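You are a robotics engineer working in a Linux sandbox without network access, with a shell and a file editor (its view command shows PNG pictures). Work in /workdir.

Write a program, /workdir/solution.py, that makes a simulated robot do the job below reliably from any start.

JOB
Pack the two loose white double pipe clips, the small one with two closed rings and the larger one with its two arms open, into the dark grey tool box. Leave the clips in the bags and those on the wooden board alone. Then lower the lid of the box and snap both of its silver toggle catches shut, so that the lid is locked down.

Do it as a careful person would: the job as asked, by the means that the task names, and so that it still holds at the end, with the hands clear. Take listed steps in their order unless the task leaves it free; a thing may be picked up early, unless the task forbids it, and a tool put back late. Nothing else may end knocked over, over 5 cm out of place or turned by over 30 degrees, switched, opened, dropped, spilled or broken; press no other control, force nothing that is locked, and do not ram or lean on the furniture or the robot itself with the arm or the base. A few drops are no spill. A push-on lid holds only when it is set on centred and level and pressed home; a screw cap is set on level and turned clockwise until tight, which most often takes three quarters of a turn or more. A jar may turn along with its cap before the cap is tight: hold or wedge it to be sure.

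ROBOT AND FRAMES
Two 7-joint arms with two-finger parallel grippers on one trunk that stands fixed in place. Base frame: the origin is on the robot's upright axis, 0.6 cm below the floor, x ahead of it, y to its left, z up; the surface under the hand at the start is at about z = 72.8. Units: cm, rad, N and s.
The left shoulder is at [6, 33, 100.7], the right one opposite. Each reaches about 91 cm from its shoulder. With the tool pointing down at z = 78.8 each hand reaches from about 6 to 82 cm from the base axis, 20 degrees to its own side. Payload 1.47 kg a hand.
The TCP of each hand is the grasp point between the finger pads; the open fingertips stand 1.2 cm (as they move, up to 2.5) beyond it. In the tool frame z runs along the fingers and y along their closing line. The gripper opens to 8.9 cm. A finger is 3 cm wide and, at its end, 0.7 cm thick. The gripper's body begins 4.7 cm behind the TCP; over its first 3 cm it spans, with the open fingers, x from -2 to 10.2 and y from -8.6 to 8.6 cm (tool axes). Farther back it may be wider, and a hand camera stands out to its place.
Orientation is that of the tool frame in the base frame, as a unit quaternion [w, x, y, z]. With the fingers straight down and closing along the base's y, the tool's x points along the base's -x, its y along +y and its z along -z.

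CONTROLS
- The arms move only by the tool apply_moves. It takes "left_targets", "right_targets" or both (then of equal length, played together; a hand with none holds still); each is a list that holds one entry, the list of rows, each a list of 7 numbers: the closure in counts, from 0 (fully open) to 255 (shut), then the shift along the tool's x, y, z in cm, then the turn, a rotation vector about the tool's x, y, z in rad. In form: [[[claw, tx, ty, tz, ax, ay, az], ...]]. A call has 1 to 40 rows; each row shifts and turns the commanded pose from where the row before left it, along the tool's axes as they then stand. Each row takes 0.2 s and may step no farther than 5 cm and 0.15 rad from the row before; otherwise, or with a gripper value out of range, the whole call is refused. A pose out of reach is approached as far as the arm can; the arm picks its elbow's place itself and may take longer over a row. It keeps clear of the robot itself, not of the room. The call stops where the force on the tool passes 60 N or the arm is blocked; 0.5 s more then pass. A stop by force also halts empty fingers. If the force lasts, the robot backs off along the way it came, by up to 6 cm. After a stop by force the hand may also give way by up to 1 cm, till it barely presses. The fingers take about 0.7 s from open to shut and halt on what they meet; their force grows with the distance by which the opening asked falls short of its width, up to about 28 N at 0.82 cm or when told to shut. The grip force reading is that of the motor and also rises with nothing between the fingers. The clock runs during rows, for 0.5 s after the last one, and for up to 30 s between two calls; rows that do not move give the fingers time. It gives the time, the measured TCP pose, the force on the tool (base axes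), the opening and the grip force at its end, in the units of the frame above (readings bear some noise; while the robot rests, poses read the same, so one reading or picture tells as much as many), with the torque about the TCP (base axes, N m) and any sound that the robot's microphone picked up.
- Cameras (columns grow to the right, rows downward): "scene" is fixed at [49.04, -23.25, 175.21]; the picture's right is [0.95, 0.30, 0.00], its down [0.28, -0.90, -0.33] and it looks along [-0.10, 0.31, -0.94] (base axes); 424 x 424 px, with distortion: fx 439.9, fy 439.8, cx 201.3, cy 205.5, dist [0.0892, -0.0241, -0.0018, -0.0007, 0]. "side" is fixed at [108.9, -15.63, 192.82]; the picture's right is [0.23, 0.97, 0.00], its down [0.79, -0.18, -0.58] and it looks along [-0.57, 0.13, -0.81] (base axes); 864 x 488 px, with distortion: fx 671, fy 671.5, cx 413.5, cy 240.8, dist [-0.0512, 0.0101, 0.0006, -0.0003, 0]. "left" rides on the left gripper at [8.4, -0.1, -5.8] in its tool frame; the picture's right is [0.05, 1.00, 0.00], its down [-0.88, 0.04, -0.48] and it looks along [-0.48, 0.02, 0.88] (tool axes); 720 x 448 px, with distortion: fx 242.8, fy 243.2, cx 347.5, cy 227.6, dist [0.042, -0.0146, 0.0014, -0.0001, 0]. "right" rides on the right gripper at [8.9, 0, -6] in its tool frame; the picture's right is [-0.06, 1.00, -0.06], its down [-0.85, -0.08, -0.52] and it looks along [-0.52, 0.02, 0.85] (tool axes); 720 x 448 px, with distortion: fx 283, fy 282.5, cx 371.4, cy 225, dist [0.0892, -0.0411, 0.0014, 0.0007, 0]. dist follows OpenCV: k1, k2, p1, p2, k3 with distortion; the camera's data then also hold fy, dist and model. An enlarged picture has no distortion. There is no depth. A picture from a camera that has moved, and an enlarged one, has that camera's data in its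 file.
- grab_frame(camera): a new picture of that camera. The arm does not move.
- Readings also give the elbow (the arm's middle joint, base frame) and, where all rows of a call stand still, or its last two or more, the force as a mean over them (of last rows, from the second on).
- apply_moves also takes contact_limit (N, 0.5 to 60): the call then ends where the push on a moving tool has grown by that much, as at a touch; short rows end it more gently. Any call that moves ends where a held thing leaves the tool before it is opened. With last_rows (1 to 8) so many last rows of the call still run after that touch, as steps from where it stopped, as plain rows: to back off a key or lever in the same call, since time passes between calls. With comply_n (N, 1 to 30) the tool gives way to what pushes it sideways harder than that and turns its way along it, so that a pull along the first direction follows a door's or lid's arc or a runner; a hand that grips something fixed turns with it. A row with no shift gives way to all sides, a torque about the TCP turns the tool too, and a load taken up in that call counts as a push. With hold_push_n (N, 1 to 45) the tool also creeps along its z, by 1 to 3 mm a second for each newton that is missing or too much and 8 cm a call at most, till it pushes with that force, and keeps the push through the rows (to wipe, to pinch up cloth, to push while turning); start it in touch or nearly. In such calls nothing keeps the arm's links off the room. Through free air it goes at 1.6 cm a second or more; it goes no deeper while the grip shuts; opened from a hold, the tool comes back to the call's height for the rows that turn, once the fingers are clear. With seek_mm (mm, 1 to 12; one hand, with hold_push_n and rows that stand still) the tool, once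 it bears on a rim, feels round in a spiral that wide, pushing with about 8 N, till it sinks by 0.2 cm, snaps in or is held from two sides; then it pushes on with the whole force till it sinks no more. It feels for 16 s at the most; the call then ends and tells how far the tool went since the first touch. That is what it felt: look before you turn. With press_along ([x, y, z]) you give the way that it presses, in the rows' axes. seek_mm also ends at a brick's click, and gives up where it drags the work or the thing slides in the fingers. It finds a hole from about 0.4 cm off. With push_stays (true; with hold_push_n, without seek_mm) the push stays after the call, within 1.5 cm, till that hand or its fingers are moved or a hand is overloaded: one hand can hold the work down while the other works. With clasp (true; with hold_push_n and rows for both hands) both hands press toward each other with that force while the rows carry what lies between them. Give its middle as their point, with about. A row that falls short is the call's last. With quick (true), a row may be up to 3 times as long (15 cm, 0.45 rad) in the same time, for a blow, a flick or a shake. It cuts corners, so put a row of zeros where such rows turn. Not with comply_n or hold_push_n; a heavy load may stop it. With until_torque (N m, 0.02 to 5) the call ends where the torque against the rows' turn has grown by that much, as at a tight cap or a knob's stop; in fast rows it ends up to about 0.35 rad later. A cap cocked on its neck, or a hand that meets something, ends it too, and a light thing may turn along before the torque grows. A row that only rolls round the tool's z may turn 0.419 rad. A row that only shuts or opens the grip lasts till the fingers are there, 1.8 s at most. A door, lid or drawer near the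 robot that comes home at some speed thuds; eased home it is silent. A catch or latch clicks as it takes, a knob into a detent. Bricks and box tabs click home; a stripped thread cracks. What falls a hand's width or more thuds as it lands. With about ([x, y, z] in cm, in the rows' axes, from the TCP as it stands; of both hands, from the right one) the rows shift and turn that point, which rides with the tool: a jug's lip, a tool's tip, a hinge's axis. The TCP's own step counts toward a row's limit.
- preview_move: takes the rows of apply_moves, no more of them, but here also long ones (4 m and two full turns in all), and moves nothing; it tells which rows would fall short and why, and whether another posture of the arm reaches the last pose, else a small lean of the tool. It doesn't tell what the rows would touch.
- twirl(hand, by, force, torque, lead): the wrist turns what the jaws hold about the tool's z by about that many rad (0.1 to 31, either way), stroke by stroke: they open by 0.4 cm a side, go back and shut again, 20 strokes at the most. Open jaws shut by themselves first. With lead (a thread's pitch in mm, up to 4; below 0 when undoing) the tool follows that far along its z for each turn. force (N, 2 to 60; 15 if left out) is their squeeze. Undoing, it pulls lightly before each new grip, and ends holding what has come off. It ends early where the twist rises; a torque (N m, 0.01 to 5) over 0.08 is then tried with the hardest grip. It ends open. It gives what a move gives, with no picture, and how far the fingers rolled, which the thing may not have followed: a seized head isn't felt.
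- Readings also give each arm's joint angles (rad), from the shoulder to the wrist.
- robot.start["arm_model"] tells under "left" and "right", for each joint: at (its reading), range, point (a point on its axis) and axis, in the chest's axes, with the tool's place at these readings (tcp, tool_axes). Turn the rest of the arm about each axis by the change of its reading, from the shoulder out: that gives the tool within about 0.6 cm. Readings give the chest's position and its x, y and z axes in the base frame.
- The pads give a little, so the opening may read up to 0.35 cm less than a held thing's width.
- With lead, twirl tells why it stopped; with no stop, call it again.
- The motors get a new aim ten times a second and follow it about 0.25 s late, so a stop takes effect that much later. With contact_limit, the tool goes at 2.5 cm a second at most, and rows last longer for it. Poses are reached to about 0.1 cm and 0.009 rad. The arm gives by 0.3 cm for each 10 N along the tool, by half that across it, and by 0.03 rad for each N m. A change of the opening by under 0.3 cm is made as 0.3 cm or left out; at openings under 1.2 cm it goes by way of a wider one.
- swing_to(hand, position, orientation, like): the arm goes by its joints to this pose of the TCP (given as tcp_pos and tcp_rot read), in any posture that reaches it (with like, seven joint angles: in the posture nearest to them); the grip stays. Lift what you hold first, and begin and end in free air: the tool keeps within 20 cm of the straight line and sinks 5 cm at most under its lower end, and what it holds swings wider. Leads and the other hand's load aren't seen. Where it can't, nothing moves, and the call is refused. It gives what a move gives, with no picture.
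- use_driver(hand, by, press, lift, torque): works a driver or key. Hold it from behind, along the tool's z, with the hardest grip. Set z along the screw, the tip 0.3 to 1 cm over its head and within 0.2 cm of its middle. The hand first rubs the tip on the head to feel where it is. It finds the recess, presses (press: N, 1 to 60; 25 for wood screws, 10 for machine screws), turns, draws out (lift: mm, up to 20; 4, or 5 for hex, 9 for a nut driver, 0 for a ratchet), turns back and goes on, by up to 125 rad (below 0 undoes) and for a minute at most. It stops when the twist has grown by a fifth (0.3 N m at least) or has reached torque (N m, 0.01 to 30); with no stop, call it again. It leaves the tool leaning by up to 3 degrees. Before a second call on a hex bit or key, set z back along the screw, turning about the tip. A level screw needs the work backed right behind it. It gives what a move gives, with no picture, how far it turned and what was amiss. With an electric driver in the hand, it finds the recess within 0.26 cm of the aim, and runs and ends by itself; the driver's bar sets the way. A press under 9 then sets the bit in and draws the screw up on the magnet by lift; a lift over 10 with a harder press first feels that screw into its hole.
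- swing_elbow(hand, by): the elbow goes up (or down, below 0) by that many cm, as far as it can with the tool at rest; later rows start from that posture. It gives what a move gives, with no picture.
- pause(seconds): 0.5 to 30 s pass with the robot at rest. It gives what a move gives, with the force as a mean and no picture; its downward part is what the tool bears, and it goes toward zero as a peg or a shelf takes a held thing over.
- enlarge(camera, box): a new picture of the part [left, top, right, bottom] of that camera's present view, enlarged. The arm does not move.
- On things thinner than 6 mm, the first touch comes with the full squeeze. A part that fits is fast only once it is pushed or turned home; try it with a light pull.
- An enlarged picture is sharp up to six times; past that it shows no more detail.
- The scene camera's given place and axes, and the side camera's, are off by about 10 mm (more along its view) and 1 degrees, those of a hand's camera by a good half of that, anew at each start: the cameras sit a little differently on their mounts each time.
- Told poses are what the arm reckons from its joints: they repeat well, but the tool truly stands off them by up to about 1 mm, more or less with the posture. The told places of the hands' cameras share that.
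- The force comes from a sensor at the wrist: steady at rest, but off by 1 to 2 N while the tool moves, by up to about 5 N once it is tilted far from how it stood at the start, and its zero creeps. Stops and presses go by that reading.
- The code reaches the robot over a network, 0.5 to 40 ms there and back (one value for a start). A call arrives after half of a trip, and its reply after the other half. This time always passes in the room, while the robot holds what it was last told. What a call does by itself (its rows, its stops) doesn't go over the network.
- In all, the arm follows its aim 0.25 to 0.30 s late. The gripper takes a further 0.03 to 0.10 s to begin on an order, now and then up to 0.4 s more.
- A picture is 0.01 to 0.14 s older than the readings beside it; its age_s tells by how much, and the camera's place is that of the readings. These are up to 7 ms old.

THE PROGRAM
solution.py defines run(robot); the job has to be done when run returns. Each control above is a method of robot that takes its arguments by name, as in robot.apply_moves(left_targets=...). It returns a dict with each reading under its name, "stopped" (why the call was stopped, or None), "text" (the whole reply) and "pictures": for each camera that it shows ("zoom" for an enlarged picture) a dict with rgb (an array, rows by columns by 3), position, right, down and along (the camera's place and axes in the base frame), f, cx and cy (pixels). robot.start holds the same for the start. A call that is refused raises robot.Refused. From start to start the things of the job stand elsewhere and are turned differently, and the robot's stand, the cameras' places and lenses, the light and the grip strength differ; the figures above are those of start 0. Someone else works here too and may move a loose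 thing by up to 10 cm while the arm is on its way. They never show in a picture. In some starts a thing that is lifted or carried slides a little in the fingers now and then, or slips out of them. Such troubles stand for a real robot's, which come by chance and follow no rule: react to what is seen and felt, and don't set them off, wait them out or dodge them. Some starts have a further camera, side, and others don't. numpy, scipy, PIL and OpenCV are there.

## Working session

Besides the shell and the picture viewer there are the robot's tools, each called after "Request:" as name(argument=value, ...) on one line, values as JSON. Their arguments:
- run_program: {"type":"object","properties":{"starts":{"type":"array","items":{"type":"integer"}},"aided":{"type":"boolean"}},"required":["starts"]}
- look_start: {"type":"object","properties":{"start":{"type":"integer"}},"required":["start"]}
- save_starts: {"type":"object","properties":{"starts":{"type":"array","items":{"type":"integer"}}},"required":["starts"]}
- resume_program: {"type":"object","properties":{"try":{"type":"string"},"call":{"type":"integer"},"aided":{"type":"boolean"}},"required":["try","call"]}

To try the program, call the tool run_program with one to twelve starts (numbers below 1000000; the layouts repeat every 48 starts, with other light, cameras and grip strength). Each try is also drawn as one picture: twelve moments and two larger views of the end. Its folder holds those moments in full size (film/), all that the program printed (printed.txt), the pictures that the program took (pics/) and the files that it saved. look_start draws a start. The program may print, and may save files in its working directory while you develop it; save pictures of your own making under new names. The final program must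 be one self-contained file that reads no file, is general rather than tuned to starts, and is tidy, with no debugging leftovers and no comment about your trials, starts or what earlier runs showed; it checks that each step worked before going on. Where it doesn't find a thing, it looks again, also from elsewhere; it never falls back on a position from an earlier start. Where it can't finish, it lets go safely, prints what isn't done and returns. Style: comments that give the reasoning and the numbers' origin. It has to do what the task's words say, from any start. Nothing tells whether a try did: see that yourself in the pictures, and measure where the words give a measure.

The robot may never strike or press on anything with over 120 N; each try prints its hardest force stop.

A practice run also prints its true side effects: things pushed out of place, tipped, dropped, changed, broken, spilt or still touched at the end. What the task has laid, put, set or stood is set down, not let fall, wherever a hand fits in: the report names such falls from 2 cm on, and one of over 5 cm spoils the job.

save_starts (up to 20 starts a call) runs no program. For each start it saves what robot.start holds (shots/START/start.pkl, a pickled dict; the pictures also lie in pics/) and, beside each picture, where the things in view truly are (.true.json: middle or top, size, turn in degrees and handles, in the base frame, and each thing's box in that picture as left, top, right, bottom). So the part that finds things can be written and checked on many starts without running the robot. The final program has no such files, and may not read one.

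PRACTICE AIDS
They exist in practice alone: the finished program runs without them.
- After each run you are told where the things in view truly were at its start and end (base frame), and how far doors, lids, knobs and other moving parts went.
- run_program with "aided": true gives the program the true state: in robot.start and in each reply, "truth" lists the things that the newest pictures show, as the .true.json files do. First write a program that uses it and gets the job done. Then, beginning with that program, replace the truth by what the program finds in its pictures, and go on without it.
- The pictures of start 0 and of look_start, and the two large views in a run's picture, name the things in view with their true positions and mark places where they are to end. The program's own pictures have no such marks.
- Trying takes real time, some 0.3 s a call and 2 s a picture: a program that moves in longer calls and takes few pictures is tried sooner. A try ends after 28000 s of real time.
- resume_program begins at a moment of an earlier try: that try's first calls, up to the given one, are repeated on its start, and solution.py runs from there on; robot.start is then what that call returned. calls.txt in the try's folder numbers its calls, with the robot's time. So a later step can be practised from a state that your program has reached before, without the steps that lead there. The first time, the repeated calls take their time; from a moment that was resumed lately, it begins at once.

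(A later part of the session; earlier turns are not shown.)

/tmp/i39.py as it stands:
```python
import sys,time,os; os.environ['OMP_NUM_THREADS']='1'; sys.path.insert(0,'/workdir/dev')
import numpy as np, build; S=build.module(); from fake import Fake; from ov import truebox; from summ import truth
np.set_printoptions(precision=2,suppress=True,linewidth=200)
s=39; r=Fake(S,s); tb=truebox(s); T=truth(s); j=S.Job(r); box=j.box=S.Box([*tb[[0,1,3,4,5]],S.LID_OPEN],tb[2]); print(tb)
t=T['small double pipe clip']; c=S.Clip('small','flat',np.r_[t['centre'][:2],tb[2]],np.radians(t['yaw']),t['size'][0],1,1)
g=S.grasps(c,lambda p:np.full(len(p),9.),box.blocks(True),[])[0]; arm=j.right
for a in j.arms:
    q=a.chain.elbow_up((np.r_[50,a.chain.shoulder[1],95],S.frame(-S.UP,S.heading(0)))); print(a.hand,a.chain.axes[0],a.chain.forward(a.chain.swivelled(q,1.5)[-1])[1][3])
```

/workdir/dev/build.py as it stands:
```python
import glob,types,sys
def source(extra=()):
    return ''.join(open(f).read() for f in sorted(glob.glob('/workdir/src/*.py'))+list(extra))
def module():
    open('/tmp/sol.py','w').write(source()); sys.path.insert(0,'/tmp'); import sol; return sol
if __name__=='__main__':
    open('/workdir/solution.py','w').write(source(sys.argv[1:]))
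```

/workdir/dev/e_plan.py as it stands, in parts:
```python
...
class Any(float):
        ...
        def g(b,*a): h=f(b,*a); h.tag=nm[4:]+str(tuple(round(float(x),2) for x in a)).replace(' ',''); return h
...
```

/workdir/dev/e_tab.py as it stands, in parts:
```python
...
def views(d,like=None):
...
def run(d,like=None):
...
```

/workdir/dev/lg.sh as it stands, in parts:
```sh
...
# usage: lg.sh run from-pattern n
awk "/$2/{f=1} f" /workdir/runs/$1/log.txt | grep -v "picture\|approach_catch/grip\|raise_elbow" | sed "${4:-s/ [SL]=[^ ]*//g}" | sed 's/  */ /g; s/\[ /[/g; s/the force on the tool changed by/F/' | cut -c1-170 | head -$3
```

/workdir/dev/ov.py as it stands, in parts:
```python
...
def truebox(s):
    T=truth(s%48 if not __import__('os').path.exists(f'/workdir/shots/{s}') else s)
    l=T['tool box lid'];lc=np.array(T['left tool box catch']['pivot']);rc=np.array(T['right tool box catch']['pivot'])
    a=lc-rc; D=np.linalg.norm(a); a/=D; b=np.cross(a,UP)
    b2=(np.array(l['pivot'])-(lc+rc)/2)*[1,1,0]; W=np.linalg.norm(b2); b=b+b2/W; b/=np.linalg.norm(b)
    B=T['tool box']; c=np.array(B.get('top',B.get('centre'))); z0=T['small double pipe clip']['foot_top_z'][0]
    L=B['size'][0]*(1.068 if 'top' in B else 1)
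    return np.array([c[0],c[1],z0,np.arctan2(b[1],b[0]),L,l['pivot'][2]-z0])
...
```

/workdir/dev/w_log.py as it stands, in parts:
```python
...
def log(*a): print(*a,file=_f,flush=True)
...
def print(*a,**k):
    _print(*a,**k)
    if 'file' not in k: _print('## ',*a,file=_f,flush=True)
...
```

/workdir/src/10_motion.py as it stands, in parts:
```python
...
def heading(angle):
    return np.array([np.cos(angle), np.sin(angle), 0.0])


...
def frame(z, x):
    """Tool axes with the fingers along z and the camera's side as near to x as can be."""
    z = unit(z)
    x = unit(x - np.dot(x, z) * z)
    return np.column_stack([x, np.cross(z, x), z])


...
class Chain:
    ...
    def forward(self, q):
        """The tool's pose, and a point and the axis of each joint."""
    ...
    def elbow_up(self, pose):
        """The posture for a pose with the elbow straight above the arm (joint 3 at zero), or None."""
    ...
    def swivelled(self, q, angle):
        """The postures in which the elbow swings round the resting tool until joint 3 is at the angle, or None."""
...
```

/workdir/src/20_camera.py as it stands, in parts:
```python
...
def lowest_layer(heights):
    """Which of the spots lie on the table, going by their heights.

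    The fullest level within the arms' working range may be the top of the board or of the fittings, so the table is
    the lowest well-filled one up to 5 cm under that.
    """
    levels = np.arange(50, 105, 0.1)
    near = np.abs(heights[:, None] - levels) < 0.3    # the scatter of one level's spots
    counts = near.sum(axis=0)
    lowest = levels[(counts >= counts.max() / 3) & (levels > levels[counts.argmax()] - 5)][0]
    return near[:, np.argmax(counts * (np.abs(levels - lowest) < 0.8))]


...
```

Request:
run_program(starts=[39,36], aided=true)

```text
start 39: the program ran to its end; ended at 309 s after 146 calls; force stops 0; side effects: none; picture: runs/037_start39/film.png
truly, at the start (base frame, cm): small double pipe clip middle [40.5, -44.5, 82.3], turned 24.0 degrees; tool box top [49.4, 0.5, 82.0], turned 111.0 degrees; large double pipe clip middle [54.3, -32.7, 82.4], turned 38.0 degrees; tool box lid middle [32.6, -6.0, 104.1], turned to 105.0 degrees (shut 0.0, open 105.0); left tool box catch middle [66.5, -5.5, 91.3], turned to 80.0 degrees (shut 0.0, open 80.0); right tool box catch middle [58.1, 16.3, 91.3], turned to 80.0 degrees (shut 0.0, open 80.0)
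truly, at the end (base frame, cm): small double pipe clip middle [50.4, -7.0, 82.7], turned 112.0 degrees; tool box top [49.3, 0.4, 82.0], turned 111.0 degrees; large double pipe clip middle [52.5, -14.7, 82.7], turned 81.0 degrees; tool box lid middle [49.7, 0.6, 98.1], turned to -0.0 degrees (shut 0.0, open 105.0); left tool box catch middle [64.4, -6.3, 94.1], turned to 0.0 degrees (shut 0.0, open 80.0); right tool box catch middle [55.9, 15.5, 94.1], turned to 0.0 degrees (shut 0.0, open 80.0)
truly, parts that move: tool box lid turns from 0 (shut) to 105 (open) degrees: 105 at the start, -0 to 105 on the way, -0 at the end; left tool box catch turns from 0 (shut) to 80 (open) degrees: 80 at the start, -0 to 80 on the way, 0 at the end; right tool box catch turns from 0 (shut) to 80 (open) degrees: 80 at the start, -0 to 80 on the way, 0 at the end; small loose clip right lid turns from 0 (shut) to 150 (open) degrees: -0 at the start, -0 to -0 on the way, -0 at the end; small loose clip left lid turns from 0 (shut) to 150 (open) degrees: -0 at the start, -0 to -0 on the way, -0 at the end; small clip jaw turns from -5 (shut) to 20 (open) degrees: -5 at the start, -5 to -5 on the way, -5 at the end; large loose clip left lid turns from 0 (shut) to 150 (open) degrees: 97 at the start, 97 to 97 on the way, 97 at the end; large push-fit coupler collet slides from 0 (shut) to 1 (open) mm: -0 at the start, -0 to -0 on the way, -0 at the end
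Both clips are in the box, the lid is down and both catches have clicked shut.

start 36: the program ran to its end; ended at 281 s after 177 calls; force stops 0; side effects: none; picture: runs/037_start36/film.png
truly, at the start (base frame, cm): small double pipe clip middle [53.1, -30.7, 73.0], turned 1.0 degrees; tool box top [61.0, 14.1, 72.6], turned -84.0 degrees; large double pipe clip middle [57.8, -18.6, 73.0], turned 176.0 degrees; tool box lid middle [77.3, 15.8, 92.5], turned to 105.0 degrees (shut 0.0, open 105.0); left tool box catch middle [47.4, 23.4, 80.9], turned to 80.0 degrees (shut 0.0, open 80.0); right tool box catch middle [49.6, 2.2, 80.9], turned to 80.0 degrees (shut 0.0, open 80.0)
truly, at the end (base frame, cm): small double pipe clip middle [63.7, 5.1, 73.3], turned 70.0 degrees; tool box top [61.9, 13.9, 72.6], turned -81.0 degrees; large double pipe clip middle [61.6, 16.0, 73.4], turned -50.0 degrees; tool box lid middle [61.5, 13.8, 86.9], turned to -0.0 degrees (shut 0.0, open 105.0); left tool box catch middle [49.7, 22.7, 83.4], turned to 0.0 degrees (shut 0.0, open 80.0); right tool box catch middle [53.1, 1.7, 83.4], turned to 0.0 degrees (shut 0.0, open 80.0)
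truly, parts that move: tool box lid turns from 0 (shut) to 105 (open) degrees: 105 at the start, -0 to 105 on the way, -0 at the end; left tool box catch turns from 0 (shut) to 80 (open) degrees: 80 at the start, 0 to 80 on the way, 0 at the end; right tool box catch turns from 0 (shut) to 80 (open) degrees: 80 at the start, 0 to 80 on the way, 0 at the end; small loose clip left lid turns from 0 (shut) to 150 (open) degrees: -0 at the start, -0 to -0 on the way, -0 at the end; small loose clip right lid turns from 0 (shut) to 150 (open) degrees: -0 at the start, -0 to -0 on the way, -0 at the end; large loose clip right lid turns from 0 (shut) to 150 (open) degrees: 70 at the start, 70 to 70 on the way, 70 at the end; large clip jaw turns from -5 (shut) to 20 (open) degrees: -5 at the start, -5 to -5 on the way, -5 at the end; large clip jaw turns from -5 (shut) to 20 (open) degrees: -5 at the start, -5 to -5 on the way, -5 at the end
Both clips are in the box, the lid is down and both catches have clicked shut.
```

```bash
cd /workdir && head -6 /tmp/e39.py > /tmp/i39.py && cat >> /tmp/i39.py <<'EOF'
for a in j.arms:
    q=a.chain.elbow_up((np.r_[50,a.chain.shoulder[1],95],S.frame(-S.UP,S.heading(0)))); print(a.hand,q,a.chain.axes[0],a.chain.forward(a.chain.swivelled(q,.8)[-1])[1][3],a.chain.swivelled(q,.8)[-1],a.chain.swivelled(q,1.5) is None)
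EOF
python3 /tmp/i39.py; grep -E "swing_elbow_out|lay_down|> feel|raise_elbow|refit" runs/037_start39/log.txt | cut -c1-170 | head -44; grep -E "refit|PREVIEW|##" runs/037_start36/log.txt | cut -c1-200; grep -c "snap" runs/037_start36/log.txt
```

```text
[49.4   0.5  81.6  -2.78 41.65 12.4 ]
left [ 0.   -0.08  0.    2.18 -0.    1.04  0.  ] [ 0.  0. -1.] [  8.96  30.68 130.21] [-0.82 -0.11  0.8   2.18  0.09  1.04 -0.07] True
right [ 0.   -0.08  0.    2.18  0.    1.04  0.  ] [0. 0. 1.] [  8.97 -30.69 130.21] [-0.82 -0.11  0.8   2.18  0.09  1.04 -0.07] True
17 t26 look_down/park/raise_elbow L 0 [ 34.75  40.17 127.63] F [-0.2  0.8  0.7] op 8.88    
   > feel 0.39 (0.0s)
   > refit_box [ 49.22   0.68 200.9   41.56  12.45 104.72] z81.60 sup 0.87 (0.1s)
35 t79 pack/swing_elbow_out R 0 [ 51.24  -9.06 102.22] F [-0.6  0.3 -0.8] op 3.07    S=50.1,-7.0,100.2,112.0,20
36 t80 pack/swing_elbow_out R 0 [ 51.21  -9.11 102.11] F [-0.5  0.1 -0.4] op 3.07    S=50.1,-7.1,100.1,112.0,20
37 t81 pack/swing_elbow_out R 0 [ 51.23  -9.07 102.12] F [-0.4  0.2 -0.6] op 3.07    S=50.1,-7.0,100.1,112.0,19
38 t82 pack/swing_elbow_out R 0 [ 51.23  -9.07 102.18] F [-0.5  0.1 -0.5] op 3.07    S=50.1,-7.0,100.2,112.0,19
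39 t83 pack/swing_elbow_out R 0 [ 51.22  -9.12 102.15] F [-0.2  0.4 -0.6] op 3.07    S=50.1,-7.1,100.1,112.0,19
40 t84 pack/swing_elbow_out R 0 [ 51.21  -9.07 102.17] F [-0.5  0.2 -0.8] op 3.07    S=50.1,-7.0,100.1,112.0,19
41 t86 pack/lay_down/feel R 4 [51.21 -9.14 92.21] F [-0.5  0.  -0.6] op 3.07    S=50.1,-7.1,90.2,112.0,19
42 t93 pack/lay_down/feel R 40 [51.34 -9.16 85.21] F [-0.3  0.1 -0.4] op 3.07 STOP:the force on the tool changed by   S=50.2,-7.1,83.2,112.0,19
   > feel -0.54 (0.0s)
43 t93 pack/lay_down R 1 [51.32 -9.17 85.32] F [-0.6  0.  -0.6] op 3.07    S=50.2,-7.1,83.3,111.0,19
44 t94 pack/lay_down/grip R 1 [51.32 -9.17 85.32] F [-0.4  0.1 -0.6] op 4.37    S=50.5,-7.1,82.7,112.0,0
45 t96 pack/lay_down R 7 [ 51.17  -9.09 102.2 ] F [-0.3  0.  -0.7] op 4.37    
46 t98 pack/lay_down/grip R 1 [ 51.15  -9.08 102.15] F [-0.2  0.1 -0.5] op 8.88    
47 t99 pack/raise_elbow R 0 [ 51.16  -9.09 102.15] F [-0.5  0.2 -0.8] op 8.88    
   > feel -0.03 (0.0s)
   > refit_box [ 49.25   0.67 200.85  41.56  12.44 104.78] z81.60 sup 0.92 (0.1s)
66 t156 pack/swing_elbow_out R 0 [ 53.3  -13.84 102.38] F [-0.2  0.3 -0.7] op 3.26    L=52.8,-14.4,100.3,81.0,20
67 t157 pack/swing_elbow_out R 0 [ 53.28 -13.84 102.33] F [-0.4  0.3 -1. ] op 3.26    L=52.7,-14.4,100.2,81.0,20
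68 t158 pack/swing_elbow_out R 0 [ 53.23 -13.81 102.43] F [-0.3  0.9 -1.2] op 3.26    L=52.7,-14.4,100.3,81.0,20
69 t160 pack/swing_elbow_out R 0 [ 53.26 -13.8  102.41] F [-0.4  0.4 -0.9] op 3.26    
70 t161 pack/lay_down/feel R 4 [ 53.16 -13.76  92.46] F [-0.5  0.5 -0.9] op 3.26    L=52.6,-14.4,90.4,81.0,20
71 t166 pack/lay_down/feel R 40 [ 53.29 -13.76  86.14] F [-0.3  0.  -0.4] op 3.26 STOP:the force on the tool changed by   S=50.4,-7.0,82.7,112.0,0 L=52.8,-14.4,84.0,81.0,
   > feel 0.12 (0.0s)
72 t167 pack/lay_down R 1 [ 53.26 -13.76  86.22] F [-0.4  0.4 -0.8] op 3.26    L=52.7,-14.4,84.1,81.0,20
73 t168 pack/lay_down/grip R 1 [ 53.27 -13.76  86.23] F [-0.4  0.3 -1. ] op 4.59    L=52.6,-14.7,82.7,81.0,0
74 t170 pack/lay_down R 7 [ 53.23 -13.99 102.43] F [-0.3  0.1 -0.8] op 4.59    
75 t171 pack/lay_down/grip R 1 [ 53.19 -13.89 102.44] F [-0.4  0.2 -0.6] op 8.88    
   > refit_box [ 49.23   0.46 201.    41.56  12.45 104.36] z81.60 sup 0.79 (0.1s)
   > refit_box [ 49.23   0.72 200.85  41.56  12.44 104.07] z81.60 sup 0.82 (0.1s)
   > refit_box [ 49.39   0.19 200.71  41.56  12.43  -0.03] z81.60 sup 0.85 (0.1s)
104 t226 approach_catch/park/raise_elbow R 0 [ 33.38 -40.15 129.22] F [-0.3 -0.6  1. ] op 8.88   right hand out of reach, approached as far as the arm can: row 1 
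   > feel -0.04 (0.0s)
   > refit_box [ 49.38   0.27 200.95  41.56  12.42  -0.04] z81.60 sup 0.82 (0.1s)
   > feel -0.01 (0.0s)
   > refit_box [ 61.07  14.09   6.05  37.92  10.88 105.18] z72.26 sup 0.71 (0.1s)
   > refit_box [ 61.09  14.07   6.    37.93  10.89 104.87] z72.26 sup 0.73 (0.1s)
   > refit_box [ 61.08  14.16   6.05  37.93  10.88 104.82] z72.26 sup 0.91 (0.1s)
   > refit_box [ 61.09  14.28   6.27  37.95  10.88 105.74] z72.26 sup 0.63 (0.1s)
   > refit_box [61.25 14.04  5.64 37.94 10.9  55.17] z72.26 sup 0.78 (0.1s)
   > refit_box [61.05 13.85  6.02 37.94 10.92  0.06] z72.26 sup 0.95 (0.1s)
   > refit_box [61.31 13.9   4.45 37.94 10.93  0.06] z72.26 sup 0.92 (0.1s)
##  Both clips are in the box, the lid is down and both catches have clicked shut.
54
```

```bash
cd /workdir && grep -E "snap|approach_catch " runs/037_start36/log.txt | grep -v "picture\|aim\|grip" | sed 's/ [SL]=[^ ]*//g; s/  */ /g' | cut -c1-150 | head -60
```

```text
113 t182 snap/approach_catch L 33 [41.99 0.99 83.93] F [ 0.3 0.8 -0.6] op 0.0 
115 t186 snap/approach_catch R 18 [66.69 3.31 94.55] F [-0.1 -0.3 -1. ] op 0.0 
 > approach_catch z [ 0. 0.64 -0.76] holder [0.29 0.12 0.49] z [-0.1 0.22 -0.97] (1.1s)
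117 t191 snap/feel R 40 [66.58 3.46 90.9 ] F [-0.5 -0.6 -0.1] op 0.0 STOP:the force on the tool changed by 
118 t193 snap/bear_down R 5 [66.55 3.44 90.89] F [-6.5 -6.7 32.3] op 0.0 
119 t200 snap L 27 [48.5 1.84 85.26] F [-5.9 0.5 -0.1] op 0.0 B=61.2,14.1,-84.0,0 cr=4.1
120 t201 snap L 1 [48.64 1.85 85.28] F [-8. 0. -0.1] op 0.0 B=61.3,14.1,-83.0,0 cr=3.9
121 t201 snap L 1 [48.75 1.82 85.27] F [-10.3 -0.1 -0.1] op 0.0 cr=3.8
122 t202 snap L 1 [48.85 1.8 85.28] F [-12.6 0.1 -0.7] op 0.0 B=61.4,14.1,-83.0,0 cr=3.6
123 t203 snap L 1 [49. 1.78 85.29] F [-14.9 -1.5 -2.7] op 0.0 B=61.5,14.1,-83.0,0 cr=3.4
124 t203 snap L 1 [49.1 1.82 85.3 ] F [-16. -2.2 -4. ] op 0.0 B=61.6,14.1,-83.0,0 cr=3.3
125 t204 snap L 1 [49.25 1.81 85.29] F [-17.1 -2.6 -6. ] op 0.0 B=61.7,14.1,-83.0,0 cr=3.2
126 t205 snap L 1 [49.38 1.79 85.3 ] F [-20.4 -2.7 -4.6] op 0.0 B=61.8,14.1,-83.0,0 cr=3.0
127 t206 snap L 1 [49.64 1.86 85.38] F [-18.9 -4.4 -5.5] op 0.0 HEARD:click B=61.8,14.2,-83.0,0 cr=0.2
128 t208 snap/ease_off L 3 [46.77 2.09 86.09] F [ 0.5 0.4 -0.5] op 0.0 B=61.8,14.4,-84.0,0 cr=0.0
129 t208 snap/ease_off L 1 [45.42 1.56 85.41] F [ 0.5 0.4 -0.3] op 0.0 
130 t209 snap/ease_off R 2 [66.57 3.38 90.9 ] F [2.8 2.1 6.6] op 0.0 B=61.3,14.0,-85.0,0
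131 t210 snap/ease_off R 2 [66.58 3.12 93.71] F [-0.1 -0.3 -0.9] op 0.0 
148 t237 snap/approach_catch R 32 [40.11 22.89 83.75] F [-0.9 -0.7 -2.2] op 0.0 
150 t241 snap/approach_catch L 12 [65.29 24.92 94.53] F [0. 0.1 0. ] op 0.0 
 > approach_catch z [ 0. 0.64 -0.76] holder [-0.28 0.13 0.48] z [ 0. 0. -1.] (2.8s)
152 t245 snap/feel L 40 [65.51 24.88 90.6 ] F [-0.3 0.4 0.6] op 0.0 STOP:the force on the tool changed by 
153 t247 snap/bear_down L 5 [65.57 24.86 90.59] F [-11.4 3.4 40.2] op 0.0 B=61.3,14.0,-86.0,0
154 t254 snap R 26 [46.79 23.43 85.29] F [-5.8 -2.7 -2.2] op 0.0 B=61.5,14.0,-86.0,0 cl=4.4
155 t255 snap R 1 [46.9 23.48 85.31] F [-7.4 -2. -2.1] op 0.0 B=61.6,14.0,-86.0,0 cl=4.3
156 t256 snap R 1 [47. 23.52 85.3 ] F [-10. -3.1 -2. ] op 0.0 cl=4.1
157 t256 snap R 1 [47.06 23.57 85.31] F [-10.8 -2.2 -3.3] op 0.0 B=61.7,14.0,-86.0,0
158 t257 snap R 1 [47.11 23.59 85.31] F [-12.1 -1.7 -4.7] op 0.0 cl=4.0
159 t258 snap R 1 [47.21 23.6 85.32] F [-14.2 -1.4 -5.5] op 0.0 B=61.8,14.0,-86.0,0 cl=3.8
160 t258 snap R 1 [47.28 23.58 85.33] F [-15. -0.5 -5.5] op 0.0 
161 t259 snap R 1 [47.4 23.59 85.36] F [-16.8 -0.8 -6.3] op 0.0 B=61.9,14.0,-87.0,0 cl=3.7
162 t260 snap R 1 [47.51 23.63 85.34] F [-18.5 -1. -6.3] op 0.0 B=62.0,14.0,-87.0,0 cl=3.6
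163 t261 snap R 1 [47.63 23.6 85.35] F [-20.3 -0.7 -7. ] op 0.0 B=62.1,14.0,-87.0,0 cl=3.5
164 t261 snap R 1 [47.8 23.64 85.35] F [-21.8 -2.3 -6.3] op 0.0 B=62.3,14.0,-87.0,0 cl=3.4
165 t262 snap R 1 [47.83 23.68 85.36] F [-24.5 -1.8 -7.1] op 0.0 cl=3.2
166 t263 snap R 1 [47.87 23.68 85.36] F [-26. -1. -8.1] op 0.0 cl=3.1
167 t264 snap R 1 [47.99 23.65 85.38] F [-26.8 -1. -8.1] op 0.0 B=62.4,14.0,-87.0,0
168 t264 snap R 1 [48.29 23.67 85.46] F [-25.4 1.3 -8.7] op 0.0 HEARD:click B=62.5,14.0,-87.0,0 cl=0.6
169 t266 snap/ease_off R 3 [46.15 22.48 86.24] F [-0.9 -0.8 -2. ] op 0.0 B=62.9,13.6,-84.0,0 cl=0.0
170 t268 snap/ease_off R 2 [43.76 23.14 85.54] F [-0.5 -0.8 -2.1] op 0.0 
171 t270 snap/ease_off L 2 [64.87 24.94 90.73] F [ 0.2 -0.1 0.2] op 0.0 B=61.9,13.9,-81.0,0
172 t271 snap/ease_off L 2 [65.37 24.98 94.51] F [-0.1 0.1 0.2] op 0.0 
```

```bash
cd /workdir && cat > dev/e_tab2.py <<'EOF'
import sys,os; os.environ['OMP_NUM_THREADS']='1'; os.environ['OPENBLAS_NUM_THREADS']='1'; sys.path.insert(0,'/workdir/dev')
from e_tab import *
cv2.setNumThreads(1)
def one(d):
    try: z,g,V=run(d)
    except Exception as e: return None
    if z is None: return (d,99,0,0,0) if V else None
    s=int(d.split('start')[1]); t=truebox(s%48)[2]; h=g['meet'](g['errors'])[1]-z
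    L=np.arange(-6,6,.1); c=(np.abs(h[:,None]-L)<.3).sum(0)
    return d,round(z-t,2),int(c[np.abs(L)<.4].max()),round(c[np.abs(L)<.4].max()/c.max(),2),round(c[L<-.9].max()/c.max(),2)
if __name__=='__main__':
    from multiprocessing import Pool
    D=[os.path.basename(os.path.dirname(f)) for f in sorted(glob.glob('/workdir/runs/%s*/views.pkl'%(sys.argv[1] if sys.argv[1:] else '')))]
    with Pool(2) as p: R=[r for r in p.map(one,D) if r]
    A=np.array([r[1:] for r in R]); print(len(R),'err',A[:,0].min(),A[:,0].max(),A[:,0].std().round(2),'count min',A[:,1].min(),'ratio',np.sort(A[:,2])[:6],'below',np.sort(A[:,3])[-5:])
EOF
python3 dev/e_tab2.py; timeout 450 python3 dev/e_plan.py $(seq 0 38) $(seq 40 47) -q; echo done
```

```text
81 err -0.63 0.71 0.32 count min 137.0 ratio [0.81 0.92 1.   1.   1.   1.  ] below [0.1  0.11 0.13 0.13 0.21]
done
```

```bash
cd /workdir && sed -i 's|counts >= counts.max() / 3|counts >= 0.4 * counts.max()|' src/20_camera.py && python3 dev/build.py dev/w_log.py && python3 -c "
print([48*(2000+37*i)+i for i in range(48)])"
cat > dev/marg.py <<'EOF'
"""Margins from the logs of a run."""
import sys,glob,re,os
for f in sorted(glob.glob(f'/workdir/runs/{sys.argv[1]}_*/log.txt'),key=lambda f:int(re.findall(r'start(\d+)',f)[0])%48):
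    t=open(f).read(); s=int(re.findall(r'start(\d+)',f)[0]); L=t.splitlines()
    sup=[float(x) for x in re.findall(r'refit_box .* sup ([\d.]+)',t)]; fo=re.findall(r'find_open_box .* sup ([\d.]+)',t)
    sc=[x[1:] for x in re.findall(r'score ([\d.]+)',t)]; fe=re.findall(r'> feel (\S+)',t)
    F=[];m=0
    for l in L:
        g=re.match(r'\d+ t\d+ snap [LR] .* F \[([^\]]*)\]',l)
        if g:
            m=max(m,sum(float(x)**2 for x in g[1].split())**.5)
            if 'click' in l: F.append(round(m)); m=0
    print(s%48,s,'box',*fo,'min',min(sup or [0]),len(sup),'| clips',*sc,'| feel',*fe,'| N',*F,'| prev',t.count('PREVIEW'),'thud',t.count('thud'),'set',t.count('Setback'),re.findall(r'cpu \d+',t)[-1:])
EOF
```

```text
[96000, 97777, 99554, 101331, 103108, 104885, 106662, 108439, 110216, 111993, 113770, 115547, 117324, 119101, 120878, 122655, 124432, 126209, 127986, 129763, 131540, 133317, 135094, 136871, 138648, 140425, 142202, 143979, 145756, 147533, 149310, 151087, 152864, 154641, 156418, 158195, 159972, 161749, 163526, 165303, 167080, 168857, 170634, 172411, 174188, 175965, 177742, 179519]
```

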